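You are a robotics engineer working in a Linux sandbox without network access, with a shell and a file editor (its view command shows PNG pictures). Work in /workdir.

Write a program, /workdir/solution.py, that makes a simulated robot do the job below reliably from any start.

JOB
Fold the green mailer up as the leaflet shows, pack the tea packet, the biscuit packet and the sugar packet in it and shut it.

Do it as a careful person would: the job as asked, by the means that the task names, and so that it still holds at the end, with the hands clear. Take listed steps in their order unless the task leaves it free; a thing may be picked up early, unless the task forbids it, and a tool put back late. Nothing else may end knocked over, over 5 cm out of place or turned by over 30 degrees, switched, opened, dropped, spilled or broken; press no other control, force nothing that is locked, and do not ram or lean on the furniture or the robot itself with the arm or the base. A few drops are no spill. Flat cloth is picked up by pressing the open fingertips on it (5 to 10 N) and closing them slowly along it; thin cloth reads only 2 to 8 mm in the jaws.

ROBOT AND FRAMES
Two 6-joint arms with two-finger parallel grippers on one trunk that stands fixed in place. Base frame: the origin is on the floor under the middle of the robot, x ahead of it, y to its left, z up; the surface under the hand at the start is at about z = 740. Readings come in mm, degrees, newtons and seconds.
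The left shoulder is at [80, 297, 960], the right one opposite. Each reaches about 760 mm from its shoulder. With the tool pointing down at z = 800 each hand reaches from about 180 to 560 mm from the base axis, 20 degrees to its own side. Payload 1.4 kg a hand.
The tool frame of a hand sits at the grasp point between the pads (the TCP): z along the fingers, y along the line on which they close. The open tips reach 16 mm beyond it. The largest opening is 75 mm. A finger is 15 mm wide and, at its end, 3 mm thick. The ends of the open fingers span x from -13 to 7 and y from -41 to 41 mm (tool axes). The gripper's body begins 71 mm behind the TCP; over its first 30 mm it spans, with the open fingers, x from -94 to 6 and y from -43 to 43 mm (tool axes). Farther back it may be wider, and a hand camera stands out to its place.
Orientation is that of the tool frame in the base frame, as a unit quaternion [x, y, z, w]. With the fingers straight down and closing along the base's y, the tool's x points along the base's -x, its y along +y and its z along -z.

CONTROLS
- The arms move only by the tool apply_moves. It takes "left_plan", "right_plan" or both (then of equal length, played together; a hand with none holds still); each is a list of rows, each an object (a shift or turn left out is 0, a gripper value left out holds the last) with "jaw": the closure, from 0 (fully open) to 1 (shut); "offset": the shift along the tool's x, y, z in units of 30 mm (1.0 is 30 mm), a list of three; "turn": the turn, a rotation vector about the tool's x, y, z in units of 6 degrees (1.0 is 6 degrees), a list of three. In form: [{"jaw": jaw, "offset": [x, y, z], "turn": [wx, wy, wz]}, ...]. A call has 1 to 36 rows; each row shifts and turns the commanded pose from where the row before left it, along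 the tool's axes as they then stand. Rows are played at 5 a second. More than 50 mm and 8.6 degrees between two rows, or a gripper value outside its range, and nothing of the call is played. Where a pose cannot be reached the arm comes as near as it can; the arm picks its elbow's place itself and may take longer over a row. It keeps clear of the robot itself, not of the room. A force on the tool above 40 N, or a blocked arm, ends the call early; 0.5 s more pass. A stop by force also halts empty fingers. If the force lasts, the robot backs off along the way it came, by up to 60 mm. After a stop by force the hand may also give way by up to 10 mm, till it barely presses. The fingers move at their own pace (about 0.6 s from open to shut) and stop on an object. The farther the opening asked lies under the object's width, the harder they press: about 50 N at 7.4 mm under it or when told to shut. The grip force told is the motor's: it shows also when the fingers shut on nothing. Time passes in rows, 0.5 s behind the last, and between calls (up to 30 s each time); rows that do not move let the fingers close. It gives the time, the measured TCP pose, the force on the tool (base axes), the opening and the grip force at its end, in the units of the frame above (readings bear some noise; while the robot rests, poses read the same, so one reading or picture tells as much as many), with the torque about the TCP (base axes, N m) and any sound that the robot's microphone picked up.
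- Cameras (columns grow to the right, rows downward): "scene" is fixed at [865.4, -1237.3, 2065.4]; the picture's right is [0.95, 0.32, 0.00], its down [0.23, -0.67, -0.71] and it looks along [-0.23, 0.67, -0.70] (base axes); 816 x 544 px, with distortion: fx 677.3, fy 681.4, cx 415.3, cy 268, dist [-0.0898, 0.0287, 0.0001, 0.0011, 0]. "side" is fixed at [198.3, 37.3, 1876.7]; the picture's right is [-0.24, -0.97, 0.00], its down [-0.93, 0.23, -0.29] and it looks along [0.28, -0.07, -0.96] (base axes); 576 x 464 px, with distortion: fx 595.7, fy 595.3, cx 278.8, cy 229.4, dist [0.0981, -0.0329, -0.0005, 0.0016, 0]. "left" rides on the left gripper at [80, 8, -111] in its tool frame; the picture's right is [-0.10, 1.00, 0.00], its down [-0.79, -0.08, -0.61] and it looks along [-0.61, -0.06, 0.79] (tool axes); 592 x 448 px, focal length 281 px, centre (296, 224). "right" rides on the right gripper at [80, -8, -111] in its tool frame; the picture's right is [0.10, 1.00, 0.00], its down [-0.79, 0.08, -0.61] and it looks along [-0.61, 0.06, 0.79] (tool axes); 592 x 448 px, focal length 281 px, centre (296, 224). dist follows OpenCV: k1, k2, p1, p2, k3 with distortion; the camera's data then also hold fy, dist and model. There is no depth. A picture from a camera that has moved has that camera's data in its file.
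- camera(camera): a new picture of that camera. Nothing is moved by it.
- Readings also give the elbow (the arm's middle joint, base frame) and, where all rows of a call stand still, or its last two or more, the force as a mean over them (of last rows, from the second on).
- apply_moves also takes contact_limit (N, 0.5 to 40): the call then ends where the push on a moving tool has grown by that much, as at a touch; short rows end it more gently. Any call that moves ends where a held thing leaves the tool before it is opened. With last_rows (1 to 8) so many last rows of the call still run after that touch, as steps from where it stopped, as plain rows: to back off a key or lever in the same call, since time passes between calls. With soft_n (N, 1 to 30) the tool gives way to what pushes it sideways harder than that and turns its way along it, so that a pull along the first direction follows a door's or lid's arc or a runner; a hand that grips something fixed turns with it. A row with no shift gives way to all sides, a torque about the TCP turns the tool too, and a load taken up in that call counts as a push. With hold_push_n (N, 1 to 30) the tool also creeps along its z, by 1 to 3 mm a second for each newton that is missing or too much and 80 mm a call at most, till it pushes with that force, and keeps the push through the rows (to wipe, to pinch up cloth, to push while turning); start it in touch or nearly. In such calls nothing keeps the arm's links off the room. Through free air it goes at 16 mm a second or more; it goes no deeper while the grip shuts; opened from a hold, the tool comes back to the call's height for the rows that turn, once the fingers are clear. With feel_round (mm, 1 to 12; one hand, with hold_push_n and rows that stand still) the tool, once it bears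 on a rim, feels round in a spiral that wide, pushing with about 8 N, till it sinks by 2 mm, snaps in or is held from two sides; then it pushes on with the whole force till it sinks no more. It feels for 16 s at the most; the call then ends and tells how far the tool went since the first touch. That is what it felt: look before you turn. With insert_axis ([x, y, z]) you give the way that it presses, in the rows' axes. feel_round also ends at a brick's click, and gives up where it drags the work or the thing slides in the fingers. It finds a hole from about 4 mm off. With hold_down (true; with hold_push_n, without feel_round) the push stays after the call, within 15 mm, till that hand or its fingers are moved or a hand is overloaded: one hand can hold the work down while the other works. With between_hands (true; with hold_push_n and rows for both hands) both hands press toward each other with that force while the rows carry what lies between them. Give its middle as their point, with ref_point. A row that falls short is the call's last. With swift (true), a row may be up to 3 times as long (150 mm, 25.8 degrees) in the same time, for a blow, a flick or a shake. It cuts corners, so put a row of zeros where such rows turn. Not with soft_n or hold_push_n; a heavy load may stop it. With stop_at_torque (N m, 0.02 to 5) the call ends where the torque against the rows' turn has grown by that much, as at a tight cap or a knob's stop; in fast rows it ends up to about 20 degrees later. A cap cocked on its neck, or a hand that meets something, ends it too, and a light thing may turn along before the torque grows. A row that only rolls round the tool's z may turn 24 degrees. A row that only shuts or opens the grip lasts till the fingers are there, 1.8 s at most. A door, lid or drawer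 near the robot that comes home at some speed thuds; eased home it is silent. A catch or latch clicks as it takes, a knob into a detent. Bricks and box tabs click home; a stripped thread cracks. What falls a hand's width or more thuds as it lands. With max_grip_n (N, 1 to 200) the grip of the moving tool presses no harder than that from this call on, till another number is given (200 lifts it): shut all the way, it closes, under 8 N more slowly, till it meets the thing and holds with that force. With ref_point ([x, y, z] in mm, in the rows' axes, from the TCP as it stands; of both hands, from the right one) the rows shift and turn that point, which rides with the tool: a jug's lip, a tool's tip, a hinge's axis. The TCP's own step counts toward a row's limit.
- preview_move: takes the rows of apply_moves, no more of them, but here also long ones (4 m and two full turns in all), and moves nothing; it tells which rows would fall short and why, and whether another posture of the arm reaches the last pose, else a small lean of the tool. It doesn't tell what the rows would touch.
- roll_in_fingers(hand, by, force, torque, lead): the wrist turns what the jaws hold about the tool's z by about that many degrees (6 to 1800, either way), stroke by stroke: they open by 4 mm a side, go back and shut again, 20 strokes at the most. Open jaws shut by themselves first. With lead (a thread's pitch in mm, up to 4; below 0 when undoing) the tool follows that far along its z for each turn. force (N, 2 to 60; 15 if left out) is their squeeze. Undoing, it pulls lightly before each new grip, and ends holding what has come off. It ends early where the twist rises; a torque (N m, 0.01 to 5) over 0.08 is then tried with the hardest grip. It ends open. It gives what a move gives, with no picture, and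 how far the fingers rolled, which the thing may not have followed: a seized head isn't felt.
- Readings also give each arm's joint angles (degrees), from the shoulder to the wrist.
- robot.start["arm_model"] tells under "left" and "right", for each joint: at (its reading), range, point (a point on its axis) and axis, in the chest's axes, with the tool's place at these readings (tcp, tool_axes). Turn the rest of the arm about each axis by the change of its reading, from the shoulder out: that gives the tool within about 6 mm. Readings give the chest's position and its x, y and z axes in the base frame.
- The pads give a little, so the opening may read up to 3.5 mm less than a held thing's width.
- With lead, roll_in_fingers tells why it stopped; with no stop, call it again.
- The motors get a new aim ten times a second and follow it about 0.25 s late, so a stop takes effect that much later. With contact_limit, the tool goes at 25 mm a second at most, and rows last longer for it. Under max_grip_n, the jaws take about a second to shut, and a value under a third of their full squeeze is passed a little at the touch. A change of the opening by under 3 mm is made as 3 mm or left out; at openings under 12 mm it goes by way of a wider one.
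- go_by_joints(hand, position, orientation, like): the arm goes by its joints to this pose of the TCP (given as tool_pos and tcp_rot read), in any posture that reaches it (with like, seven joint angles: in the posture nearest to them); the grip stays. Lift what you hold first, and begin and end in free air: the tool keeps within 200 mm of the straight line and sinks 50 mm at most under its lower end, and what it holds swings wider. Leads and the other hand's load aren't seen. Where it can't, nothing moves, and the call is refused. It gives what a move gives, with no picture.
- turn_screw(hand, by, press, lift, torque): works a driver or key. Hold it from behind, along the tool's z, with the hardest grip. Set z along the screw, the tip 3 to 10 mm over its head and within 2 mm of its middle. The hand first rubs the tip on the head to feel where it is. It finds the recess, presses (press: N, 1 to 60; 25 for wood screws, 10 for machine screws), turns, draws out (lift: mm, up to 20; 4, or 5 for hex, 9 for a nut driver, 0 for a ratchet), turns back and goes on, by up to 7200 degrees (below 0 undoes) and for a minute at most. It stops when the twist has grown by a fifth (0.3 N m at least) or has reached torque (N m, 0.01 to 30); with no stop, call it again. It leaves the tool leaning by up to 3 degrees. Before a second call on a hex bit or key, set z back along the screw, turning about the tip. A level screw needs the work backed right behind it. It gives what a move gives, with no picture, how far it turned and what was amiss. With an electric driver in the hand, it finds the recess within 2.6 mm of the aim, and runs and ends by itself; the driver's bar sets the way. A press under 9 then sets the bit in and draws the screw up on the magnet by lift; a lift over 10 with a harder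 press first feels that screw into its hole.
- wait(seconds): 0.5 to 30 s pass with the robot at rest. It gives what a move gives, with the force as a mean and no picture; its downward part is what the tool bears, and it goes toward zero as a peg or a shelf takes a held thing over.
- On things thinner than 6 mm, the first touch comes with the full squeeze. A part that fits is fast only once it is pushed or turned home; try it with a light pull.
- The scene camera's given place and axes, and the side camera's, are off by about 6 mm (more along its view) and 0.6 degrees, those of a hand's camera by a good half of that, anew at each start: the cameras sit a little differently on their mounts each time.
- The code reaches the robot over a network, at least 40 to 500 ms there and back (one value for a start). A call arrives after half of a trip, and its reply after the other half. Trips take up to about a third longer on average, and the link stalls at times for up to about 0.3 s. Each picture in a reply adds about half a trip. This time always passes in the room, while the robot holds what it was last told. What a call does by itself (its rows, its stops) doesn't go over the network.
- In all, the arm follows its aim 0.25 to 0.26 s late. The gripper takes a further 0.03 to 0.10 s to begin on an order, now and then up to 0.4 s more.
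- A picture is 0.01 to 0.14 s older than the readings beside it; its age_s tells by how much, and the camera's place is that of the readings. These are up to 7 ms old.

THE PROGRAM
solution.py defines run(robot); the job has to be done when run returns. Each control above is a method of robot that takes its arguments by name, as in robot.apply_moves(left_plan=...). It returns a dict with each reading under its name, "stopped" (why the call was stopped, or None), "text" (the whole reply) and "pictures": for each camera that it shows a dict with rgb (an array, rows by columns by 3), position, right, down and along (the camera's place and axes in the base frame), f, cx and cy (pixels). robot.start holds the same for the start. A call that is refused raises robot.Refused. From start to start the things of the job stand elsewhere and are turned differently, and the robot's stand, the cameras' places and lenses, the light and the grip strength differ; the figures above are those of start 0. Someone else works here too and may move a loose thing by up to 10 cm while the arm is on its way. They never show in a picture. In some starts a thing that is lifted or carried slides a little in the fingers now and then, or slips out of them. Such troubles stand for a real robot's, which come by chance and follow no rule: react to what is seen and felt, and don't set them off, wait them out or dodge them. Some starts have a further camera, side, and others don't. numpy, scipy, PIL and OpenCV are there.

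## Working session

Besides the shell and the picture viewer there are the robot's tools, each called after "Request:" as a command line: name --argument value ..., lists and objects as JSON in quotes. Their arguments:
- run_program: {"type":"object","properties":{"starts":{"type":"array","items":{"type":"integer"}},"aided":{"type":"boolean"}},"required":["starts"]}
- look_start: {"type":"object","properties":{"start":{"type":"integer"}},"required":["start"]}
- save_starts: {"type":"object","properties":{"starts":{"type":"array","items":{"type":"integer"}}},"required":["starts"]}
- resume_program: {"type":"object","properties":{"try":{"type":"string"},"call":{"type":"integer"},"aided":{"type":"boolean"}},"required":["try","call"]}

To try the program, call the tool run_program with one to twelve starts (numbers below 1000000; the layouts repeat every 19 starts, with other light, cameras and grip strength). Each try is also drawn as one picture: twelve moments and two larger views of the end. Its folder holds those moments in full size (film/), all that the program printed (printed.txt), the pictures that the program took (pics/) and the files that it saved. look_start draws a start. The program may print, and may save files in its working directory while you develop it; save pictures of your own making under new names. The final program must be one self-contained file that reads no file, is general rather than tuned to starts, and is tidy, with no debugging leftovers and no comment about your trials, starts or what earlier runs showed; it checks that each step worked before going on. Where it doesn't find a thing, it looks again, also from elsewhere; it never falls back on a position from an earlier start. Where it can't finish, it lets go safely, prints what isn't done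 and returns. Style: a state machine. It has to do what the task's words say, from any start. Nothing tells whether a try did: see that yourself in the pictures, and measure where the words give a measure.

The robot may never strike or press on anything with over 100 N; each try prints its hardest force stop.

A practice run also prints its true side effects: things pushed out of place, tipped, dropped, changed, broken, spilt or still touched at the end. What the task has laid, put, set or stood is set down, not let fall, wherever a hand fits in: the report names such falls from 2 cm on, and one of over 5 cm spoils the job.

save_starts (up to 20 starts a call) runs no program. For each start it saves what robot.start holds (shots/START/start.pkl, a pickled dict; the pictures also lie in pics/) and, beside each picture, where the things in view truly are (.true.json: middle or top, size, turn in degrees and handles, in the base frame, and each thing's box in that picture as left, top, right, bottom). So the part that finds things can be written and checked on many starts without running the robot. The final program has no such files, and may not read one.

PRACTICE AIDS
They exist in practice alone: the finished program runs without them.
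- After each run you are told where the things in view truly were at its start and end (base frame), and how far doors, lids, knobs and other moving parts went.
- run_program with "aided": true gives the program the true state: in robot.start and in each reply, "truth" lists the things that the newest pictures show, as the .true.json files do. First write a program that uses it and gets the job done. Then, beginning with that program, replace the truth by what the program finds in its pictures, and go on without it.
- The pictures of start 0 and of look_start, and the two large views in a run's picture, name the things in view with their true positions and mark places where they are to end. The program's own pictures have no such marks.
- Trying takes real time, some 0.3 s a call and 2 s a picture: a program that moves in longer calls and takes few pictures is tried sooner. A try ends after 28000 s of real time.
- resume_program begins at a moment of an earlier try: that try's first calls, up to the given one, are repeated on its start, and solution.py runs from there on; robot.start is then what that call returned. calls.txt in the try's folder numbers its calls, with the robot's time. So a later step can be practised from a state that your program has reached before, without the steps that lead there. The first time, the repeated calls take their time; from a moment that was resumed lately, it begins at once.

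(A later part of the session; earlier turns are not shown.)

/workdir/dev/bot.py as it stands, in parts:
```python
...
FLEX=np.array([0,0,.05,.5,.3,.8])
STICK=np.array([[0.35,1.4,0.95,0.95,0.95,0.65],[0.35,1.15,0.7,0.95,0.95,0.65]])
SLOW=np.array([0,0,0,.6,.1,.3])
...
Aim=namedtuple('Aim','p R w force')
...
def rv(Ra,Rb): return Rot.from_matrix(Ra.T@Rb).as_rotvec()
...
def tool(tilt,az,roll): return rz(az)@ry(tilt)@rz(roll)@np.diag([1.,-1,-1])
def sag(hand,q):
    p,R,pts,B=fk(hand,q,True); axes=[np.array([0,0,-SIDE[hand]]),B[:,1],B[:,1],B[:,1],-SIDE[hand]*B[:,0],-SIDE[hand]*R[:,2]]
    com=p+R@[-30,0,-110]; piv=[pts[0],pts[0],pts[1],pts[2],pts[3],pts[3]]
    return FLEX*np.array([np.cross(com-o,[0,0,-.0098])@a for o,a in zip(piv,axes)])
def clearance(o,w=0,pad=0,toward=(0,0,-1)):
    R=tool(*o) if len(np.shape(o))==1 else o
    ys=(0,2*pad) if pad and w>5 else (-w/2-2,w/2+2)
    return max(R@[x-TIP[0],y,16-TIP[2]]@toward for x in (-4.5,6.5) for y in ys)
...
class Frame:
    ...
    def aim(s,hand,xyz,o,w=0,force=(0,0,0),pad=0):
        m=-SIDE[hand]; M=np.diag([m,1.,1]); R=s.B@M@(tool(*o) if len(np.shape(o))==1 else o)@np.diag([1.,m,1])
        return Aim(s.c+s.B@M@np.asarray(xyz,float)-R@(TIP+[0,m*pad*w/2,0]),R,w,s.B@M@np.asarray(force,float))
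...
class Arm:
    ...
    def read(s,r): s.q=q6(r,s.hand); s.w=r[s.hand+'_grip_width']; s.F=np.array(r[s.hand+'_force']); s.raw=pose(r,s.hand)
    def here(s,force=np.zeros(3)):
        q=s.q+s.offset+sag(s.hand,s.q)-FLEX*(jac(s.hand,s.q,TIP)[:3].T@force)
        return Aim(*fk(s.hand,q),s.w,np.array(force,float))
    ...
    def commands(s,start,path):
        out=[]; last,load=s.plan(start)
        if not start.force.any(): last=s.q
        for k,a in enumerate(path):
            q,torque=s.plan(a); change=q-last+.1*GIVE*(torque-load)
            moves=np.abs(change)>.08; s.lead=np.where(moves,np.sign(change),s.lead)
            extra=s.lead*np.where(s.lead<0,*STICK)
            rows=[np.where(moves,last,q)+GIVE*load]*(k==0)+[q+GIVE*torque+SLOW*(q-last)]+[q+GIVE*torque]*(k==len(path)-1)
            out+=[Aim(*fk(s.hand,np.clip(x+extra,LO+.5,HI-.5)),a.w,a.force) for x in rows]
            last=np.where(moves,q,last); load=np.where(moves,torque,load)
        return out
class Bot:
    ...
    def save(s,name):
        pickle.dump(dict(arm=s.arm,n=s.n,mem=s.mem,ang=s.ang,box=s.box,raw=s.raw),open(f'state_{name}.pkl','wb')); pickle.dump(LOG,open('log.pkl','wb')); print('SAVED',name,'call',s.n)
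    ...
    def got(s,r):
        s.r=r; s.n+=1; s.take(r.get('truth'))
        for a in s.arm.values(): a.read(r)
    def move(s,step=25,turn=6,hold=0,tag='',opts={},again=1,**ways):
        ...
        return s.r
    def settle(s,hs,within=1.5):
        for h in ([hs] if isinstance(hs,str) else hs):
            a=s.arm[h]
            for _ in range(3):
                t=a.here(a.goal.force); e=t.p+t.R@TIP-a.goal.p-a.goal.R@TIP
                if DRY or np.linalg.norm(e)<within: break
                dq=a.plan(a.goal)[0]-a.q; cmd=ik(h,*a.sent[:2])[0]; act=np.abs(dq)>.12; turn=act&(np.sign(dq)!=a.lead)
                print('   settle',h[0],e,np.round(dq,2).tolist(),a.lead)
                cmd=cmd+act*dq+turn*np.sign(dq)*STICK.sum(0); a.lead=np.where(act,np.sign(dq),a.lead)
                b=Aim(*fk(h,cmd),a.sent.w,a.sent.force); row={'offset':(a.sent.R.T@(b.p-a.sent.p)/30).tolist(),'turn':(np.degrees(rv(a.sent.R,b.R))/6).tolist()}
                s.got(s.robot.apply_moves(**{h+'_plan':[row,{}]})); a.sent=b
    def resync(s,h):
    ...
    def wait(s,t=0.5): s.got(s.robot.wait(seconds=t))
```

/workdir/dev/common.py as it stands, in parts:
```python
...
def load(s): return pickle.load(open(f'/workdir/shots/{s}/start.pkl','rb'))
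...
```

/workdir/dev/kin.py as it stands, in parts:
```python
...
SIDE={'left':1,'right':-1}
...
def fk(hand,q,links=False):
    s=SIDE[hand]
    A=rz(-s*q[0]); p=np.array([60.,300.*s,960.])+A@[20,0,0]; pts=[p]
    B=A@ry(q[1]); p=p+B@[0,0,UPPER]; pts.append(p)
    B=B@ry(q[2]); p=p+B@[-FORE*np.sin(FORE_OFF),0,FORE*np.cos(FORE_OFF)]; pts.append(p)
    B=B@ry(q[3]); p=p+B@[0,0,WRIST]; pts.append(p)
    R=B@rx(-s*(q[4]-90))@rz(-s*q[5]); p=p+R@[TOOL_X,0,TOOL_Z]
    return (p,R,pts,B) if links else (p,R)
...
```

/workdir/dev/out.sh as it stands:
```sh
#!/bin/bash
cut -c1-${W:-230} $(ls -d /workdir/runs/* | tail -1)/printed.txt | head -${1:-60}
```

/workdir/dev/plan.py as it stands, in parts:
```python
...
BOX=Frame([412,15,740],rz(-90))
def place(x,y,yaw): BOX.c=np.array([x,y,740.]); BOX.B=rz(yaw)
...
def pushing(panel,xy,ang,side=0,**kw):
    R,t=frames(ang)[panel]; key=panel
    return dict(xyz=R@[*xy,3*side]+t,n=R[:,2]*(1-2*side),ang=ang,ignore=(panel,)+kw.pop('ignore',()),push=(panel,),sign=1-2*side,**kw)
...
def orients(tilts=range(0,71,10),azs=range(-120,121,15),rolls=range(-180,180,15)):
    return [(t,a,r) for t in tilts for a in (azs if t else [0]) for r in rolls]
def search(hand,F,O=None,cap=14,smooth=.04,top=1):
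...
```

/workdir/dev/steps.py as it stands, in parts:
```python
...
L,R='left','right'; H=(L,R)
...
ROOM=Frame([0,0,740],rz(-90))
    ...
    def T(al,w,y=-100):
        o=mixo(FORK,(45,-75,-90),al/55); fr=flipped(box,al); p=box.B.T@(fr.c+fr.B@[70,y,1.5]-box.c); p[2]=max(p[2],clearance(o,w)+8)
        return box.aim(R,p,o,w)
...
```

Request:
resume_program --try "038_start12" --call 109 --aided true

```text
start 12: the program ran to its end; ended at 442 s after 67 calls; force stops 0; side effects: none; picture: runs/039_start12/film.png
truly, at the start (base frame, mm): green mailer middle [408.0, 50.0, 741.0], turned -90.0 degrees; tea packet middle [303.0, 476.0, 748.0], turned 45.0 degrees; green mailer inside top [412.0, 50.0, 743.0], turned -90.0 degrees; biscuit packet middle [433.0, 354.0, 748.0], turned -27.0 degrees; sugar packet middle [297.0, -202.0, 748.0], turned -116.0 degrees; green mailer right front ear middle [314.0, -67.0, 741.0], turned to -0.0 degrees (shut 90.0, open 0.0); green mailer front wall middle [313.0, 49.0, 741.0], turned to -0.0 degrees (shut 90.0, open 0.0); green mailer right outer wall middle [408.0, -80.0, 741.0], turned to -0.0 degrees (shut 90.0, open 0.0); green mailer left inner wall middle [407.0, 259.0, 741.0], turned to 0.0 degrees (shut 90.0, open 0.0); green mailer right wall top middle [408.0, -120.0, 741.0], turned to 0.0 degrees (shut 90.0, open 0.0); green mailer left wall top middle [407.0, 220.0, 741.0], turned to 0.0 degrees (shut 90.0, open 0.0); green mailer left front ear middle [313.0, 166.0, 741.0], turned to -0.0 degrees (shut 90.0, open 0.0); green mailer right inner wall middle [408.0, -159.0, 741.0], turned to 0.0 degrees (shut 90.0, open 0.0); green mailer left outer wall middle [407.0, 180.0, 741.0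], turned to -0.0 degrees (shut 90.0, open 0.0); green mailer right back ear middle [502.0, -66.0, 741.0], turned to 0.0 degrees (shut 90.0, open 0.0); green mailer back wall middle [503.0, 50.0, 741.0], turned to -0.0 degrees (shut 90.0, open 0.0)
truly, at the end (base frame, mm): green mailer middle [399.0, 10.0, 741.0], turned -89.0 degrees; tea packet middle [303.0, 476.0, 748.0], turned 45.0 degrees; green mailer inside top [403.0, 10.0, 743.0], turned -89.0 degrees; biscuit packet middle [468.0, 452.0, 748.0], turned 0.0 degrees; sugar packet middle [403.0, -396.0, 748.0], turned 180.0 degrees; green mailer left wall top middle [398.0, 180.0, 742.0], turned to 0.7 degrees (shut 90.0, open 0.0); green mailer left back ear middle [444.0, 107.0, 783.0], turned to 74.8 degrees (shut 90.0, open 0.0); green mailer lid middle [499.0, 11.0, 865.0], turned to 0.3 degrees (shut 90.0, open 0.0); green mailer left inner wall middle [397.0, 219.0, 742.0], turned to -0.1 degrees (shut 90.0, open 0.0); green mailer left lid wing middle [498.0, 120.0, 865.0], turned to 0.1 degrees (shut 90.0, open 0.0); green mailer left outer wall middle [398.0, 140.0, 742.0], turned to 0.0 degrees (shut 90.0, open 0.0); green mailer left front ear middle [360.0, 102.0, 780.0], turned to 84.3 degrees (shut 90.0, open 0.0); green mailer front wall middle [335.0, 9.0, 777.0], turned to 81.6 degrees (shut 90.0, open 0.0); green mailer right front ear middle [362.0, -83.0, 780.0], turned to 84.1 degrees (shut 90.0, open 0.0); green mailer right lid wing middle [500.0, -99.0, 865.0], turned to 0.1 degrees (shut 90.0, open 0.0); green mailer right back ear middle [446.0, -85.0, 783.0], turned to 77.9 degrees (shut 90.0, open 0.0)
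truly, parts that move: green mailer right front ear turns from 90 (shut) to 0 (open) degrees: -0 at the start, -6.7 to 144.1 on the way, 84.1 at the end; green mailer front wall turns from 90 (shut) to 0 (open) degrees: -0 at the start, -0 to 90.7 on the way, 81.6 at the end; green mailer right outer wall turns from 90 (shut) to 0 (open) degrees: -0 at the start, -0 to -0 on the way, 0 at the end; green mailer left inner wall turns from 90 (shut) to 0 (open) degrees: 0 at the start, -0.1 to 0 on the way, -0.1 at the end; green mailer right wall top turns from 90 (shut) to 0 (open) degrees: 0 at the start, 0 to 0.5 on the way, 0.5 at the end; green mailer left wall top turns from 90 (shut) to 0 (open) degrees: 0 at the start, 0 to 0.8 on the way, 0.7 at the end; green mailer left front ear turns from 90 (shut) to 0 (open) degrees: -0 at the start, -10.3 to 146.4 on the way, 84.3 at the end; green mailer right inner wall turns from 90 (shut) to 0 (open) degrees: 0 at the start, 0 to 0 on the way, -0 at the end
-0.63, -0.39, -0.07, -0.16] [ 1.  1.  1. -1. -1.  1.]
   settle l [ 6.2 -1.9  1.3] [-0.01, -0.46, 0.97, 0.41, 0.23, -0.06] [ 1.  1. -1. -1. -1. -1.]
157 sweep l at[122.3 -38.9  22. ] e[ 0.6 -5.  -2.9] F[ 0.2 -3.9  1.1] w0 157 sweep r at[20.4 -4.8 -0.9] e[ 0.4 -4.8 -6.9] F[-0.7  1.2 21.1] w0 | [399.0, 10.0, 741.0] -89.0 0 front=86 fearL=38
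158 sweep l at[ 95.3 -17.1  20.8] e[-1.2 -0.2 -0.5] F[ 2.1 -1.3  2.4] w0 158 sweep r at[18.9 -2.7  0.3] e[-1.1 -2.7 -5.7] F[ 0.9 -0.2 22. ] w0 | [399.0, 10.0, 741.0] -89.0 0 front=88 fearL=89
159 sweep l at[ 66.5 -34.5  13.3] e[  0.  -11.   -8.3] F[ 0.9  2.9 -1.6] w0 159 sweep r at[22.  -1.6  0. ] e[ 2.  -1.6 -6. ] F[ 1.4 -2.  22.1] w0 | [399.0, 10.0, 741.0] -89.0 0 front=82 fearL=146
| [399.0, 10.0, 741.0] -89.0 0 
162 ease l at[129.5 -34.   21.6] e[-0.3 -2.1 -1.4] F[-1.   2.1 -1.9] w0 162 ease r at[22.2 -2.1 -0.5] e[ 2.2 -2.1 -6.5] F[-0.4  1.3 22. ] w0 | [399.0, 10.0, 741.0] -89.0 0 fearL=86
163 up l at[163.9 -25.1  98.1] e[-1.1 -0.1  3.1] F[-1.1 -1.  -1.4] w0 | [399.0, 10.0, 741.0] -89.0 0 
165 behind l at[128.2  80.4  11.5] e[-2.5 -2.4 -5.7] F[-0.3  3.4 -2.5] w0 | [399.0, 10.0, 741.0] -89.0 0 
   settle l [-2.4 -2.6 -5.7] [-0.4, -0.69, -0.02, 0.38, -0.17, -0.11] [ 1. -1.  1. -1. -1.  1.]
   settle l [-1.   1.2  1.9] [0.1, 0.31, -0.12, -0.52, -0.27, -0.21] [-1. -1.  1.  1. -1.  1.]
168 sweep l at[124.7  43.5  22.4] e[ 0.3  5.7 -3.5] F[ 0.6  3.6 -2.7] w0 168 sweep r at[20.9 -0.7  0.3] e[ 0.9 -0.7 -5.7] F[ 0.5 -1.1 21.9] w0 | [399.0, 10.0, 741.0] -89.0 0 back=76 bearL=44
169 sweep l at[93.8 13.7 19.9] e[-2.3 -3.2 -1.4] F[1.9 0.4 1.4] w0 169 sweep r at[18.4 -3.   0.4] e[-1.6 -3.  -5.6] F[ 2.1 -2.  20.4] w0 | [399.0, 10.0, 741.0] -89.0 0 back=78 bearL=90
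170 sweep l at[65.9 28.6 16.4] e[ 1.7  2.9 -5.4] F[ 1.8 -2.7  1.3] w0 170 sweep r at[19.2 -5.5 -0.7] e[-0.8 -5.5 -6.7] F[-0.3  1.8 21.8] w0 | [399.0, 10.0, 741.0] -89.0 0 back=76 bearL=128
| [399.0, 10.0, 741.0] -89.0 0 bearL=129
173 ease l at[131.5  33.3  23.8] e[-0.2 -0.   0.3] F[-0.9 -3.3  1.9] w0 173 ease r at[21.9 -2.5 -0.5] e[ 1.9 -2.5 -6.5] F[-0.6  0.1 21.5] w0 | [399.0, 10.0, 741.0] -89.0 0 fearL=84 back=72 bearL=75
174 up l at[164.5  23.   96.3] e[-0.5 -2.   1.3] F[ 0.3  2.3 -1.5] w0 | [399.0, 10.0, 741.0] -89.0 0 
SAVED earsl call 175
{'fearR': 84.1, 'front': 81.6, 'outerR': 0.0, 'innerL': -0.1, 'topR': 0.5, 'topL': 0.7, 'fearL': 84.3, 'innerR': -0.0, 'outerL': 0.0, 'bearR': 77.9, 'back': 71.5, 'bearL': 74.8, 'wingL': 0.1, 'lid': 0.3, 'wingR': 0.1, 'tuck': -1.1}
```

```bash
cd /workdir; W=210 dev/out.sh 32
```

```text
113 press l at[19.5  1.   4.2] e[-0.5  1.  -1.8] F[-0.7  0.4 22.4] w0 | [399.0, 10.0, 741.0] -89.0 0 
   settle r [5.9 0.2 2.9] [-0.15, 0.22, 0.33, 0.82, -0.4, -0.29] [ 1.  1. -1. -1.  1.  1.]
   settle r [-10.3  -1.8  -4.4] [0.15, 0.12, -0.97, -1.38, -0.1, 0.01] [-1.  1.  1.  1. -1. -1.]
   settle r [8.7 1.9 2.6] [-0.25, 0.12, 1.33, -0.28, -0.0, -0.09] [ 1.  1. -1. -1. -1. -1.]
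118 behind r at[128.2 -78.   23.2] e[-0.7  2.5  0.8] F[1.1 0.1 3.5] w0 | [399.0, 10.0, 741.0] -89.0 0 
   settle r [2.5 0.8 0.8] [-0.17, -0.23, 0.16, 0.73, -0.29, -0.11] [ 1.  1. -1. -1.  1.  1.]
   settle r [-5.2 -1.8 -0.9] [0.13, -0.03, -0.94, 0.43, 0.11, -0.21] [-1. -1.  1.  1. -1.  1.]
   settle r [5.7 3.8 4.5] [-0.37, 0.97, 0.96, -1.07, 0.11, -0.21] [ 1. -1. -1.  1. -1. -1.]
122 sweep r at[122.5 -36.5  19.7] e[ 0.9 -3.9 -3.7] F[-1.2 -3.5  1.2] w0 122 sweep l at[18.2 -0.8  3.9] e[-1.8 -0.8 -2.1] F[-0.2  2.2 24.5] w0 | [399.0, 10.0, 741.0] -89.0 0 fearR=44 front=91
123 sweep r at[ 93.9 -16.5  20.4] e[-2.6  0.4 -0.9] F[ 2.  -2.2  2.2] w0 123 sweep l at[17.   1.   5.1] e[-3.   1.  -0.9] F[ 1.   0.  23.4] w0 | [399.0, 10.0, 741.0] -89.0 0 fearR=94 front=86
124 sweep r at[ 65.  -34.3  14.2] e[ -1.4 -10.8  -7.5] F[-0.1  2.  -1.1] w0 124 sweep l at[18.6  1.4  4.9] e[-1.4  1.4 -1.1] F[ 1.6 -2.8 23.3] w0 | [399.0, 10.0, 741.0] -89.0 0 fearR=143 front=80
| [399.0, 10.0, 741.0] -89.0 0 fearR=144
127 ease r at[129.7 -33.6  21. ] e[ 0.  -2.  -1.5] F[-1.   1.7 -2.6] w0 127 ease l at[19.8  0.3  3.9] e[-0.2  0.3 -2.1] F[-0.3 -0.1 23.1] w0 | [399.0, 10.0, 741.0] -89.0 0 fearR=84
128 up r at[165.1 -26.9  97.5] e[ 0.1 -1.9  2.5] F[-0.6  0.9 -1.6] w0 | [399.0, 10.0, 741.0] -89.0 0 
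   settle r [-3.9 -0.4 -1.7] [0.07, 0.2, -1.12, 0.25, -0.09, -0.84] [ 1.  1.  1. -1. -1.  1.]
   settle r [ 5.3 -0.8  4.8] [0.07, 0.3, 0.98, -0.25, -0.09, 0.56] [ 1.  1. -1.  1. -1. -1.]
132 behind r at[128.8  80.2  10.4] e[-2.  -2.2 -7.5] F[ 0.6  6.4 -1.8] w0 | [399.0, 10.0, 741.0] -89.0 0 
   settle r [-2.3  1.9 -7.5] [-0.37, -0.82, -0.03, 0.61, -0.28, 0.13] [ 1. -1.  1. -1. -1.  1.]
   settle r [-2.8 -1.  -0.1] [0.13, 0.08, -0.43, -0.39, 0.02, -0.47] [-1. -1.  1.  1. -1.  1.]
   settle r [5.  1.9 4.3] [-0.17, 0.18, 0.97, 0.01, 0.02, -0.07] [ 1. -1. -1. -1. -1. -1.]
136 sweep r at[125.6  42.8  20.2] e[ 1.3  5.3 -5.4] F[ 0.3  3.9 -1.9] w0 136 sweep l at[18.7  2.8  5.1] e[-1.3  2.8 -0.9] F[ 1.2 -2.4 23.5] w0 | [399.0, 10.0, 741.0] -89.0 0 bearR=41 back=81
137 sweep r at[92.5 14.7 21.4] e[-3.6 -2.2  0.1] F[1.6 0.4 2.2] w0 137 sweep l at[16.6  0.1  4.8] e[-3.4  0.1 -1.2] F[ 1.   0.2 24.1] w0 | [399.0, 10.0, 741.0] -89.0 0 bearR=95
138 sweep r at[64.9 27.7 15.9] e[ 0.7  2.  -5.9] F[ 2.5 -2.7  2. ] w0 138 sweep l at[18.  -1.9  3.6] e[-2.  -1.9 -2.4] F[ 1.5  2.9 23.7] w0 | [399.0, 10.0, 741.0] -89.0 0 bearR=133 back=73
| [399.0, 10.0, 741.0] -89.0 0 bearR=134
141 ease r at[131.3  34.9  24.1] e[-0.5  1.7  0.7] F[-0.7 -3.   1.8] w0 141 ease l at[19.6  0.6  4. ] e[-0.4  0.6 -2. ] F[-1.3 -1.8 23.2] w0 | [399.0, 10.0, 741.0] -89.0 0 bearR=78
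142 up r at[163.5  26.2  95.7] e[-1.5  1.2  0.7] F[ 0.3  2.2 -1.3] w0 | [399.0, 10.0, 741.0] -89.0 0 
SAVED earsr call 143
148 press r at[22.8 -3.7 -1.1] e[ 2.8 -3.7 -7.1] F[-2.5  1.  21.5] w0 | [399.0, 10.0, 741.0] -89.0 0 
   settle l [ 9.4 -0.2  3.1] [-0.34, -0.04, 0.67, 1.5, -0.64, -0.2] [ 1.  1. -1. -1.  1.  1.]
   settle l [-16.1  -0.1  -6.2] [0.16, 0.06, -0.93, -3.0, 0.46, 0.3] [-1.  1.  1.  1. -1. -1.]
   settle l [ 7.9 -0.5  2.6] [0.06, -0.04, 0.97, 0.4, 0.26, -0.0] [ 1.  1. -1. -1.  1.  1.]
153 behind l at[127.5 -83.2  19.6] e[-0.   2.   0.4] F[ 1.5 -1.8  2.3] w0 | [399.0, 10.0, 741.0] -89.0 0 
```

```bash
cd /workdir; cat > solution.py <<'E'
import sys; sys.path.insert(0,'/workdir/dev')
from steps import *
def run(robot):
    b=Bot(robot); rng=np.random.default_rng(0); out=[]
    for p,o in (((150,335,110),(45,-45,-120)),((150,480,110),(48,8,-98)),((200,400,110),(15,0,-60)),((250,300,150),(10,0,-90)),((130,420,110),(55,-75,-90))):
        b.move(**{h:ROOM.aim(h,p,o) for h in H},step=40,turn=8)
        q0={h:ik(h,*b.arm[h].sent[:2])[0] for h in H}; q={h:q0[h].copy() for h in H}; sent={h:b.arm[h].sent for h in H}
        for k in range(36):
            n=int(rng.choice([1,2,4])); args={}; dq={}
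            for h in H:
                d=rng.choice([.3,.6,1,1.5,2,3],6)*rng.choice([-1,1],6)*(1 if n==1 else 1.5); d=np.where(abs(q[h]+d-q0[h])>5,-d,d); dq[h]=d
                c=[sent[h]]+[Aim(*fk(h,q[h]+d*(i+1)/n),0,NONE) for i in range(n)]
                args[h+'_plan']=[{'offset':(a.R.T@(e.p-a.p)/30).tolist(),'turn':(np.degrees(rv(a.R,e.R))/6).tolist()} for a,e in zip(c,c[1:])]; dq[h]=(d,c[-1])
            try: b.got(robot.apply_moves(**args))
            except robot.Refused as e: continue
            for h in H: q[h]=q[h]+dq[h][0]; sent[h]=dq[h][1]
            m1={h:b.arm[h].q.copy() for h in H}
            if k%4==0: b.wait(1)
            for h in H: out.append((h,p,n,dq[h][0],q[h].copy(),m1[h],b.arm[h].q.copy(),b.arm[h].F.copy()))
        for h in H: b.arm[h].sent=sent[h]; b.arm[h].goal=b.arm[h].here()
    pickle.dump(out,open('fr.pkl','wb')); print(len(out))
E
```

```text
(no output)
```

Request:
run_program --starts '[12]' --aided true

```text
start 12: the program ran to its end; ended at 292 s after 230 calls; force stops 0; side effects: none; picture: runs/040_start12/film.png
truly, at the start (base frame, mm): green mailer middle [408.0, 50.0, 741.0], turned -90.0 degrees; tea packet middle [303.0, 476.0, 748.0], turned 45.0 degrees; green mailer inside top [412.0, 50.0, 743.0], turned -90.0 degrees; biscuit packet middle [433.0, 354.0, 748.0], turned -27.0 degrees; sugar packet middle [297.0, -202.0, 748.0], turned -116.0 degrees; green mailer right front ear middle [314.0, -67.0, 741.0], turned to -0.0 degrees (shut 90.0, open 0.0); green mailer front wall middle [313.0, 49.0, 741.0], turned to -0.0 degrees (shut 90.0, open 0.0); green mailer right outer wall middle [408.0, -80.0, 741.0], turned to -0.0 degrees (shut 90.0, open 0.0); green mailer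 left inner wall middle [407.0, 259.0, 741.0], turned to 0.0 degrees (shut 90.0, open 0.0); green mailer right wall top middle [408.0, -120.0, 741.0], turned to 0.0 degrees (shut 90.0, open 0.0); green mailer left wall top middle [407.0, 220.0, 741.0], turned to 0.0 degrees (shut 90.0, open 0.0); green mailer left front ear middle [313.0, 166.0, 741.0], turned to -0.0 degrees (shut 90.0, open 0.0); green mailer right inner wall middle [408.0, -159.0, 741.0], turned to 0.0 degrees (shut 90.0, open 0.0); green mailer left outer wall middle [407.0, 180.0, 741.0], turned to -0.0 degrees (shut 90.0, open 0.0); green mailer right back ear middle [502.0, -66.0, 741.0], turned to 0.0 degrees (shut 90.0, open 0.0); green mailer back wall middle [503.0, 50.0, 741.0], turned to -0.0 degrees (shut 90.0, open 0.0)
truly, at the end (base frame, mm): green mailer middle [408.0, 50.0, 741.0], turned -90.0 degrees; tea packet middle [303.0, 476.0, 748.0], turned 45.0 degrees; green mailer inside top [412.0, 50.0, 743.0], turned -90.0 degrees; biscuit packet middle [433.0, 354.0, 748.0], turned -27.0 degrees; sugar packet middle [297.0, -202.0, 748.0], turned -116.0 degrees; green mailer left outer wall middle [407.0, 180.0, 741.0], turned to -0.0 degrees (shut 90.0, open 0.0); green mailer right wall top middle [408.0, -120.0, 741.0], turned to 0.0 degrees (shut 90.0, open 0.0); green mailer right inner wall middle [408.0, -159.0, 741.0], turned to 0.0 degrees (shut 90.0, open 0.0); green mailer left wall top middle [407.0, 220.0, 741.0], turned to 0.0 degrees (shut 90.0, open 0.0); green mailer right outer wall middle [408.0, -80.0, 741.0], turned to -0.0 degrees (shut 90.0, open 0.0); green mailer left front ear middle [313.0, 166.0, 741.0], turned to -0.0 degrees (shut 90.0, open 0.0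); green mailer left back ear middle [502.0, 166.0, 741.0], turned to 0.0 degrees (shut 90.0, open 0.0); green mailer left inner wall middle [407.0, 259.0, 741.0], turned to 0.0 degrees (shut 90.0, open 0.0); green mailer right front ear middle [314.0, -67.0, 741.0], turned to -0.0 degrees (shut 90.0, open 0.0); green mailer right back ear middle [502.0, -66.0, 741.0], turned to 0.0 degrees (shut 90.0, open 0.0); green mailer front wall middle [313.0, 49.0, 741.0], turned to -0.0 degrees (shut 90.0, open 0.0)
truly, parts that move: green mailer right front ear turns from 90 (shut) to 0 (open) degrees: -0 at the start, -0 to -0 on the way, -0 at the end; green mailer front wall turns from 90 (shut) to 0 (open) degrees: -0 at the start, -0 to -0 on the way, -0 at the end; green mailer right outer wall turns from 90 (shut) to 0 (open) degrees: -0 at the start, -0 to -0 on the way, -0 at the end; green mailer left inner wall turns from 90 (shut) to 0 (open) degrees: 0 at the start, 0 to 0 on the way, 0 at the end; green mailer right wall top turns from 90 (shut) to 0 (open) degrees: 0 at the start, 0 to 0 on the way, 0 at the end; green mailer left wall top turns from 90 (shut) to 0 (open) degrees: 0 at the start, 0 to 0 on the way, 0 at the end; green mailer left front ear turns from 90 (shut) to 0 (open) degrees: -0 at the start, -0 to -0 on the way, -0 at the end; green mailer right inner wall turns from 90 (shut) to 0 (open) degrees: 0 at the start, 0 to 0 on the way, 0 at the end
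360
```

```bash
cd /workdir; cat > /tmp/f.py <<'E'
import pickle,glob,numpy as np
from PIL import Image,ImageDraw
D=pickle.load(open(sorted(glob.glob('/workdir/runs/*/fr.pkl'))[-1],'rb'))
W=Image.new('RGB',(6*300,2*330),'white'); d=ImageDraw.Draw(W); cols=['red','green','blue','orange','black']; P=list(dict.fromkeys(x[1] for x in D))
for r,h in enumerate(('left','right')):
    X=[x for x in D if x[0]==h]
    for j in range(6):
        ox,oy=j*300+150,r*330+165
        for g in range(-2,3): d.line([(ox-140,oy-g*70),(ox+140,oy-g*70)],fill='lightgray')
        for g in range(-4,5): d.line([(ox+g*25,oy-150),(ox+g*25,oy+150)],fill='lightgray' if g else 'gray')
        for a,x in zip(X,X[1:]):
            if a[1]!=x[1]: continue
            e0=x[4][j]-a[6][j]; e1=x[4][j]-x[5][j]; u,v=ox+e0*25,oy-e1*70; rr={1:1.5,2:2.2,4:3}[x[2]]
            d.ellipse([u-rr,v-rr,u+rr,v+rr],outline=cols[P.index(x[1])])
        d.text((ox-140,oy-160),f'{h} j{j}',fill='black')
W.save('/workdir/tmp/a.png')
print(np.abs(np.array([x[6]-x[5] for x in D])).max(0))
E
python3 /tmp/f.py
```

```text
[0.2 0.3 0.4 0.8 0.7 0.7]
```

View /workdir/tmp/a.png

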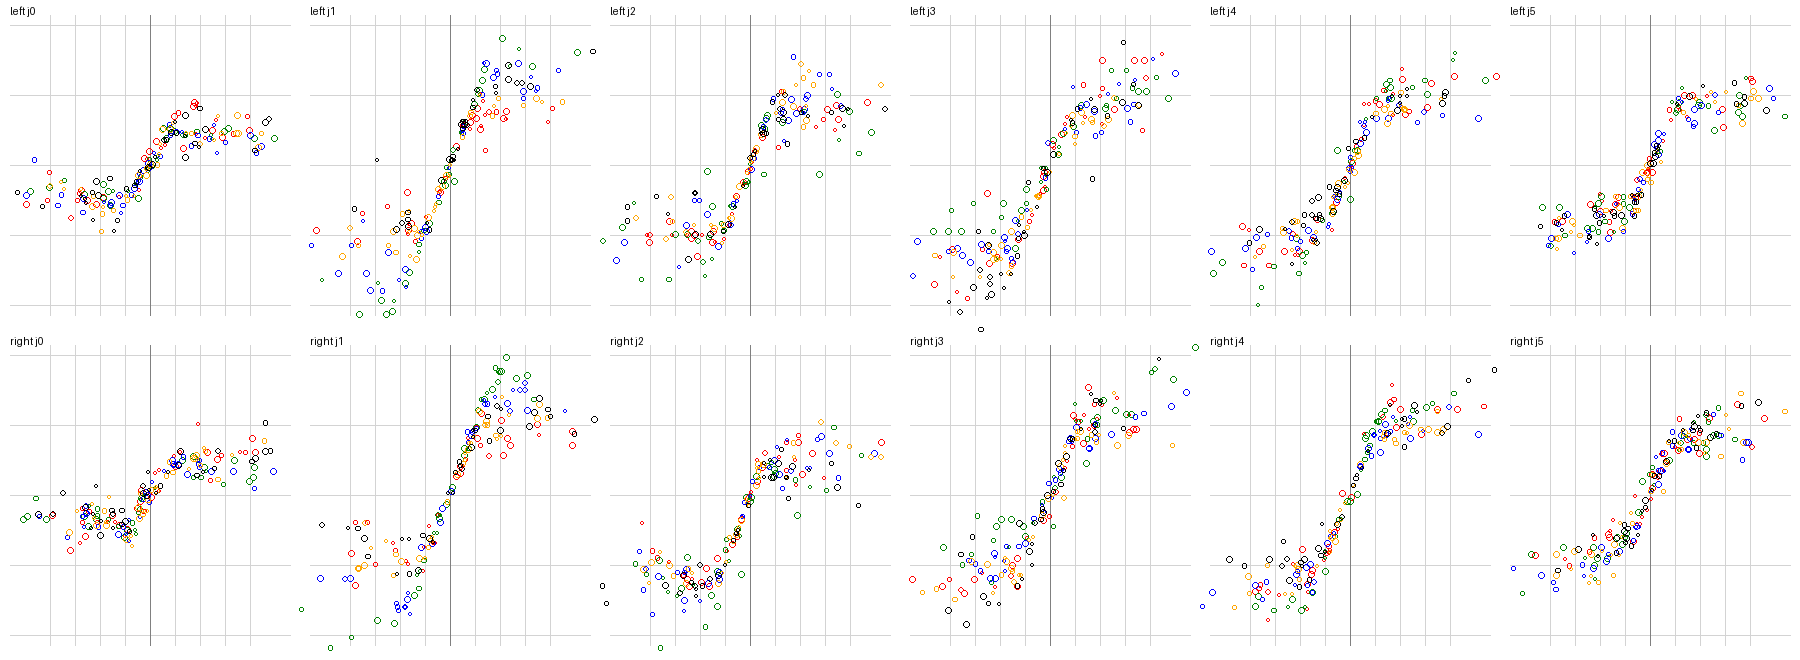

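```bash
cd /workdir; python3 - <<'E'
import pickle,numpy as np
np.set_printoptions(precision=2,suppress=True,linewidth=200)
for n,h,tag,t,q,lead,cmd in pickle.load(open('runs/039_start12/log.pkl','rb')): print(n,h[0],tag.ljust(7),'q',q.round(0),'lag',(cmd-q)*lead,lead.astype(int))
E
sed -n 110,124p runs/039_start12/calls.txt | cut -c1-200
```

```text
110 r         q [  3. -13. 161.  -6.  59.  87.] lag [0.8  0.77 0.33 0.42 0.78 0.25] [-1 -1  1 -1  1  1]
111 l         q [ 36.  33.  87.  48.  73. -50.] lag [0.07 0.94 0.79 0.46 0.48 0.73] [ 1  1 -1 -1  1 -1]
112 l         q [ 36.  43.  96.  28.  72. -51.] lag [0.43 1.4  1.02 1.05 0.82 0.63] [-1  1  1 -1 -1 -1]
114 r         q [  5.  30. 166. -56.  61.  89.] lag [0.2  1.37 0.62 0.13 0.55 0.36] [ 1  1 -1 -1  1  1]
118 r behind  q [ 15.  32. 165. -59.  67.  98.] lag [0.18 0.92 0.79 0.22 0.66 0.54] [ 1  1 -1 -1  1  1]
127 r ease    q [  6.  36. 132.  -7.  47.  58.] lag [0.59 1.24 0.38 0.85 1.59 0.84] [-1 -1  1  1 -1 -1]
128 r up      q [ -1.  22. 126.  17.  45.  49.] lag [0.4  0.62 1.19 0.28 1.24 0.93] [-1 -1 -1  1 -1 -1]
129 r         q [ 2. 70. 58. 60. 41. -1.] lag [ 0.42  1.35 -0.42  0.7   1.04 -0.19] [ 1  1  1 -1 -1  1]
132 r behind  q [ 6. 69. 60. 54. 41.  4.] lag [-0.02  2.22  0.67  0.34  1.23  0.78] [ 1 -1  1 -1 -1  1]
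141 r ease    q [  3.  44. 117.  -9.  38.  34.] lag [0.5  1.3  0.79 0.94 1.41 1.15] [-1  1 -1  1 -1 -1]
142 r up      q [ -2.  30. 120.   5.  36.  30.] lag [0.66 1.3  0.96 0.83 1.35 1.11] [-1 -1  1  1 -1 -1]
143 l         q [ 35.  32.  85.  52.  72. -51.] lag [0.03 1.4  0.72 0.07 0.32 0.63] [-1 -1 -1  1 -1 -1]
145 l         q [ -2. -16. 161.  -2.  58.  84.] lag [0.79 0.49 0.9  0.83 0.56 0.43] [-1 -1  1 -1  1  1]
146 r         q [ 38.  34.  83.  49.  73. -50.] lag [0.16 1.49 1.12 0.87 0.83 0.76] [ 1  1 -1  1  1 -1]
147 r         q [ 38.  45.  93.  28.  73. -50.] lag [0.34 1.48 0.79 0.76 0.97 0.76] [-1  1  1 -1 -1 -1]
149 l         q [  1.  34. 169. -61.  60.  87.] lag [ 0.01  1.11  0.28 -0.55  0.31  0.45] [ 1  1 -1 -1  1  1]
153 l behind  q [ 11.  34. 168. -62.  66.  96.] lag [0.34 1.39 0.68 1.34 0.78 0.59] [ 1  1 -1 -1  1  1]
162 l ease    q [  2.  36. 133.  -5.  46.  55.] lag [0.54 1.52 0.88 0.08 1.27 0.65] [-1 -1  1  1 -1 -1]
163 l up      q [ -5.  22. 128.  19.  45.  47.] lag [0.64 0.83 0.66 0.09 1.22 0.91] [-1 -1 -1  1 -1 -1]
164 l         q [-2. 69. 61. 59. 41. -3.] lag [0.29 0.94 0.33 0.83 1.05 0.17] [ 1  1 -1 -1 -1  1]
165 l behind  q [ 3. 68. 64. 53. 40.  2.] lag [-0.05  2.09  0.68  0.57  1.12  0.54] [ 1 -1  1 -1 -1  1]
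173 l ease    q [ -0.  44. 119.  -7.  37.  31.] lag [0.48 1.28 0.62 0.02 1.29 0.55] [-1  1 -1  1 -1 -1]
174 l up      q [ -6.  30. 122.   8.  35.  27.] lag [0.46 0.96 0.58 0.19 1.16 0.75] [-1 -1  1  1 -1 -1]
175 r         q [ 38.  33.  81.  52.  72. -50.] lag [0.04 0.88 1.11 0.49 0.57 0.56] [-1 -1 -1  1 -1 -1]
110 312.3 s apply_moves
111 315.1 s apply_moves
112 318.1 s apply_moves
113 319.9 s apply_moves
114 322.0 s apply_moves
115 323.0 s apply_moves
116 324.0 s apply_moves
117 325.0 s apply_moves
118 326.4 s apply_moves
119 327.4 s apply_moves
120 328.5 s apply_moves
121 329.5 s apply_moves
122 332.1 s apply_moves
123 333.9 s apply_moves
124 336.2 s apply_moves
```

```bash
cd /workdir; cat > /tmp/f2.py <<'E'
import sys; sys.path.insert(0,'/workdir/dev')
import pickle,glob,numpy as np
from kin import *
np.set_printoptions(precision=2,suppress=True,linewidth=200)
D=pickle.load(open(sorted(glob.glob('/workdir/runs/*/fr.pkl'))[-1],'rb'))
def grav(h,q):
    p,R,pts,B=fk(h,q,True); M=[(1.2,(pts[0]+pts[1])/2,1),(.8,(pts[1]+pts[2])/2,2),(.5,pts[2],2),(.4,pts[3],3),(1.0,p+R@[-30,0,-110],5)]
    axes=[np.array([0,0,-SIDE[h]]),B[:,1],B[:,1],B[:,1],-SIDE[h]*B[:,0],-SIDE[h]*R[:,2]]; piv=[pts[0],pts[0],pts[1],pts[2],pts[3],pts[3]]
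    return np.array([sum(m*np.cross(c-piv[j],[0,0,-.0098])@axes[j] for m,c,k in M if k>=j) for j in range(6)])
for h in SIDE:
    X=[x for x in D if x[0]==h]
    for j in range(6):
        out=''
        for sg in (-1,1):
            A=[];y=[]
            for a,x in zip(X,X[1:]):
                e0=x[4][j]-a[6][j]
                if a[1]==x[1] and e0*sg>1.8: A.append([1,abs(grav(h,x[5])[j]),abs(e0)-2]); y.append((x[4][j]-x[5][j])*sg)
            A=np.array(A);y=np.array(y); c=np.linalg.lstsq(A,y,rcond=None)[0]; out+=f' {sg}: {c} tau {A[:,1].min():.1f}..{A[:,1].max():.1f} sd {np.std(y):.2f}->{np.std(y-A@c):.2f} |'
        print(h[0],j,out)
print(grav('left',[1,34,169,-61,60,87]),grav('left',[3,68,64,53,40,2]))
E
python3 /tmp/f2.py
```

```text
l 0  -1: [ 0.53  0.   -0.07] tau 0.0..0.0 sd 0.18->0.17 | 1: [ 0.51  0.   -0.04] tau 0.0..0.0 sd 0.18->0.17 |
l 1  -1: [ 0.17  0.14 -0.01] tau 3.2..12.7 sd 0.52->0.31 | 1: [0.54 0.08 0.02] tau 3.4..12.7 sd 0.30->0.20 |
l 2  -1: [0.43 0.11 0.  ] tau 3.3..5.7 sd 0.31->0.30 | 1: [ 0.48  0.08 -0.04] tau 3.1..5.6 sd 0.31->0.30 |
l 3  -1: [1.03 0.41 0.06] tau 0.0..1.4 sd 0.40->0.35 | 1: [0.72 0.2  0.18] tau 0.0..1.3 sd 0.33->0.29 |
l 4  -1: [0.86 1.17 0.06] tau 0.0..0.4 sd 0.27->0.20 | 1: [0.76 1.04 0.03] tau 0.0..0.4 sd 0.24->0.18 |
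l 5  -1: [ 0.86 -1.2   0.08] tau 0.0..0.1 sd 0.21->0.19 | 1: [ 0.91 -0.33  0.02] tau 0.0..0.1 sd 0.18->0.18 |
r 0  -1: [ 0.33  0.   -0.01] tau 0.0..0.0 sd 0.18->0.18 | 1: [0.45 0.   0.03] tau 0.0..0.0 sd 0.20->0.20 |
r 1  -1: [ 0.14  0.15 -0.07] tau 3.4..12.7 sd 0.49->0.24 | 1: [ 0.56  0.09 -0.01] tau 3.3..12.7 sd 0.34->0.17 |
r 2  -1: [ 0.98  0.06 -0.05] tau 3.7..5.8 sd 0.28->0.27 | 1: [0.06 0.07 0.05] tau 3.4..5.4 sd 0.32->0.31 |
r 3  -1: [0.88 0.29 0.08] tau 0.0..1.4 sd 0.35->0.31 | 1: [0.95 0.2  0.16] tau 0.0..1.4 sd 0.33->0.28 |
r 4  -1: [0.95 1.19 0.08] tau 0.0..0.4 sd 0.26->0.20 | 1: [0.88 0.44 0.12] tau 0.0..0.4 sd 0.23->0.18 |
r 5  -1: [ 1.02 -1.8   0.07] tau 0.0..0.1 sd 0.20->0.18 | 1: [0.69 1.91 0.1 ] tau 0.0..0.1 sd 0.25->0.23 |
[ 0.    4.73 -0.04  0.87  0.31 -0.09] [ 0.   12.67  4.75 -0.26  0.42 -0.1 ]
```

```bash
cd /workdir; python3 - <<'E'
s=open('dev/bot.py').read()
s=s.replace("STICK=np.array([[0.35,1.4,0.95,0.95,0.95,0.65],[0.35,1.15,0.7,0.95,0.95,0.65]])","STICK=np.array([.38,.35,.3,.6,.65,.6]); RUB=np.array([.115,.115,.115,.4,.8,.8])")
i=s.index("def sag("); j=s.index("def clearance")
s=s[:i]+'''def weights(hand,q):
    p,R,pts,B=fk(hand,q,True); axes=[np.array([0,0,-SIDE[hand]]),B[:,1],B[:,1],B[:,1],-SIDE[hand]*B[:,0],-SIDE[hand]*R[:,2]]
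    piv=[pts[0],pts[0],pts[1],pts[2],pts[3],pts[3]]
    parts=[(1.0,p+R@[-30,0,-110],5),(1.2,(pts[0]+pts[1])/2,1),(.8,(pts[1]+pts[2])/2,2),(.5,pts[2],2),(.4,pts[3],3)]
    return np.array([[m*.0098*(j<=k)*((c-o)[0]*a[1]-(c-o)[1]*a[0]) for j,(o,a) in enumerate(zip(piv,axes))] for m,c,k in parts])
def sag(hand,q): return FLEX*weights(hand,q)[0]
def friction(hand,q,torque,lead):
    g=weights(hand,q).sum(0)
    return lead*(STICK+RUB*np.abs(g-torque))+np.array([0,.2-.03*g[1],-.1,0,0,0])
'''+s[j:]
s=s.replace("extra=s.lead*np.where(s.lead<0,*STICK)","extra=friction(s.hand,q,torque,s.lead)")
s=s.replace("""cmd=cmd+act*dq+turn*np.sign(dq)*STICK.sum(0); a.lead""","""full=np.abs(friction(h,a.q,0,np.sign(dq))); cmd=np.where(turn,a.q+dq+np.sign(dq)*np.clip(np.abs(cmd-a.q),.6*full,full),cmd+act*dq); a.lead""")
s=s.replace("def settle(s,hs,within=1.5)","def settle(s,hs,within=2.0)").replace("print('   settle',h[0],e,np.round(dq,2).tolist(),a.lead)","print('   settle',h[0],e)")
s=s.replace("[row,{}]","[row]")
open('dev/bot.py','w').write(s)
E
cat > /tmp/p.py <<'E'
import sys; sys.path.insert(0,'/workdir/dev')
from plan import *
import plan
from steps import *
place(400,10,-90)
base={'front':85,'back':75,'fearR':80,'fearL':80,'bearR':78,'bearL':78}
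def wall(o,t,i): return dict(base,outerR=o,topR=t,innerR=i)
hold=BOX.aim('left',(60,0,4),(20,0,0))
F=[pushing('innerR',(225,0),wall(o,0,0),other=hold,ignore=('topR',)) for o in (20,45,70,90)]
F+=[pushing('innerR',(225,0),wall(90,t,t),other=hold,ignore=('topR',)) for t in (15,30,45,60,75)]
F+=[pushing('innerR',(200,0),wall(90,t,t),other=hold,ignore=('topR',)) for t in (80,88)]
search('right',F,orients(range(0,81,10),range(-90,91,15),range(-180,180,30)))
E
time python3 /tmp/p.py
```

```text
[218.   0.  45.] (80, -15, -90) slack 6 joint,table,card,room,other [ 8. 11.  6. 36. 82.] best 6
[187.   0.  94.] (70, -15, -90) slack 15 joint,table,card,room,other [ 19.  75.  21. 104.  82.] best 22
[140.   0. 125.] (60, -15, -90) slack 25 joint,table,card,room,other [ 31. 122.  36. 113.  82.] best 28
[ 95.   0. 133.] (60, -15, -90) slack 28 joint,table,card,room,other [ 35. 132.  38. 113.  82.] best 28
[ 67.   0. 127.] (60, -15, -90) slack 23 joint,table,card,room,other [ 38. 126.  23. 113.  81.] best 28
[ 46.   0. 108.] (60, -15, -90) slack 15 joint,table,card,room,other [ 40. 108.  16. 113.  55.] best 16
[37.  0. 81.] (60, -15, -90) slack 9 joint,table,card,room,other [ 41.  82.  10. 105.  43.] best 9
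[42.  0. 53.] (40, -30, -60) slack 11 joint,table,card,room,other [ 54.  90.  12. 104.  48.] best 11
[60.  0. 32.] (20, -30, -60) slack -0 joint,table,card,room,other [ 65.  76.  -0. 119.  36.] best 0
[76.  0. 51.] (10, -60, -30) slack 7 joint,table,card,room,other [ 50.  98.  10. 121.  39.] best 7
[83.  0. 48.] (10, -90, 0) slack -2 joint,table,card,room,other [ 48.  97.  -2. 119.  37.] best -2

real	0m8.572s
user	0m8.028s
sys	0m0.812s
```

```bash
cd /workdir; cat runs/020_start12/solution.py | cut -c1-220; cut -c1-200 runs/020_start12/printed.txt | head -30
```

```text
import sys; sys.path.insert(0,'/workdir/dev')
from steps import *
def both(b,edge,radius,name,push=16,o=(10,0,-90),w=50,lift=1.5,angles=(2,5,8,12,16,22,30,45,60)):
    x,y=edge; H=(L,R); print('BOTH',name,push,o,w,lift)
    A=lambda h,p,f=(0,0,0):b.box.aim(h,p,o,w,f,-1)
    b.move(**{h:A(h,(x+10,y,30)) for h in H},step=40,turn=8)
    b.move(**{h:[A(h,(x+10,y,6)),A(h,(x+10,y,-3))] for h in H},step=12)
    b.move(**{h:A(h,(x+10,y,0),(0,0,-2)) for h in H}); z={h:tip(b,h,-1)[2] for h in H}
    b.move(**{h:[A(h,(x,y,z[h]),(-1,0,-2)),A(h,(x,y,z[h]),(-7,0,-1))] for h in H},step=5); X={h:tip(b,h,-1)[0] for h in H}; print([tip(b,h,-1) for h in H])
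    box=b.box; A=lambda h,p,f=(0,0,0):box.aim(h,p,o,w,f,-1)
    for a in angles:
        n=min(push,7+2*a)
        b.move(**{h:A(h,(X[h]-radius*(1-cs(a)),y,z[h]+radius*sn(a)),(-n*cs(a)-lift*sn(a),0,lift*cs(a)-n*sn(a))) for h in H},step=4)
        print(a,*[f'{box.of(h,b.arm[h].here(b.arm[h].goal.force),-1)} {box.B.T@b.arm[h].F}' for h in H],end=' '); b.angles()
    b.move(**{h:[b.arm[h].goal._replace(force=np.zeros(3)),A(h,(x+5,y,radius+20))] for h in H},tag='off')
def run(robot):
    b=Bot(robot,('018','a'))
    rise(b,L,40)
    both(b,(144,-92),54,'fear')
    b.pic('scene','s1')
    both(b,(146,200),64,'wing')
    both(b,(245,0),75,'inner')
    b.pic('scene','s2')
BOTH fear 16 (10, 0, -90) 50 1.5
[array([ 143.6, -103.1,    2.1]), array([143.2, -96.8,   0.4])]
2 [131.5 -96.6   6.2] [-1.7 -2.7  0. ] [125.6 -93.3   9.5] [ 2.3 -1.9  0.4] | [419.0, 43.0, 741.0] -88.0 0 
5 [ 96.5 -81.5  18.3] [ 0.5  2.  -2. ] [ 92.3 -89.5  16.3] [ 1.3 -0.7  1.1] | [419.0, 43.0, 742.0] -88.0 0 
8 [ 89.8 -87.7  18.7] [ 0.1 -0.9  0.6] [ 79.8 -85.7  20.3] [-1.3  0.7  0.4] | [419.0, 43.0, 742.0] -88.0 0 
12 [ 89.8 -89.5  19. ] [0.8 0.8 0.7] [ 76.9 -83.9  29.7] [-0.9  2.  -1.2] | [419.0, 43.0, 742.0] -88.0 0 
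16 [ 91.2 -89.2  25.1] [ 0.8  0.8 -2.2] [ 79.2 -85.3  28.3] [-1.2  0.2  1.5] | [419.0, 43.0, 742.0] -88.0 0 
22 [ 90.8 -88.5  27. ] [ 0.2  0.7 -1.8] [ 81.3 -88.1  30.3] [ 0.1 -0.2 -1.9] | [419.0, 43.0, 742.0] -88.0 0 
30 [ 91.5 -89.7  30.6] [-0.3 -0.1 -2.8] [ 83.8 -89.   32.7] [-0.2  0.9 -1.5] | [419.0, 43.0, 742.0] -88.0 0 
45 [ 94.5 -92.2  35.2] [ 0.6 -0.5 -2.2] [ 88.9 -93.9  34.5] [-0.2  0.  -1.3] | [419.0, 43.0, 742.0] -88.0 0 
60 [ 97.6 -94.3  37.7] [-1.2 -0.5 -1.8] [ 93.  -96.1  37.6] [ 0.4 -2.  -0.4] | [419.0, 43.0, 742.0] -88.0 0 
19 off l at[131.9 -91.1  80.4] e[-3.3  4.4  2.1] F[-0.9  2.6 -0.4] w50 19 off r at[111.5 -98.2  80.6] e[-2.1  1.7  2.3] F[-1.1  1.2  0. ] w50 | [419.0, 43.0, 742.0] -88.0 0 
BOTH wing 16 (10, 0, -90) 50 1.5
IK! left -6 [ 9.5 76.7 23.1 78.2 80.2 11.4]
IK! left -42 [ 8.8 82.4 13.8 81.9 80.2 10.8]
IK! left -72 [ 8.2 83.4 13.8 81.  80.2 10.3]
IK! right -5 [21.1 75.7 24.  77.  80.6 19.7]
IK! right -41 [19.6 81.8 13.8 81.3 80.5 18.1]
IK! right -70 [18.4 82.9 13.8 80.5 80.4 16.7]
IK! right -101 [17.2 83.8 13.8 79.8 80.4 15.4]
IK! left -71 [ 8.2 84.6 13.8 79.9 80.2 10.3]
IK! left -70 [ 8.2 85.8 13.8 78.7 80.2 10.3]
IK! left -70 [ 8.2 86.7 13.8 77.8 80.2 10.3]
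IK! right -100 [17.2 84.9 13.8 78.7 80.4 15.4]
IK! right -99 [17.2 86.  13.8 77.6 80.4 15.4]
IK! right -99 [17.2 86.8 13.8 76.8 80.4 15.4]
IK! left -70 [ 8.2 86.4 13.8 78.1 80.2 10.3]
IK! right -99 [17.2 86.6 13.8 77.  80.4 15.4]
IK! left -70 [ 8.5 86.3 13.8 78.1 80.2 10.6]
IK! left -71 [ 8.8 86.2 13.8 78.2 80.2 10.9]
```

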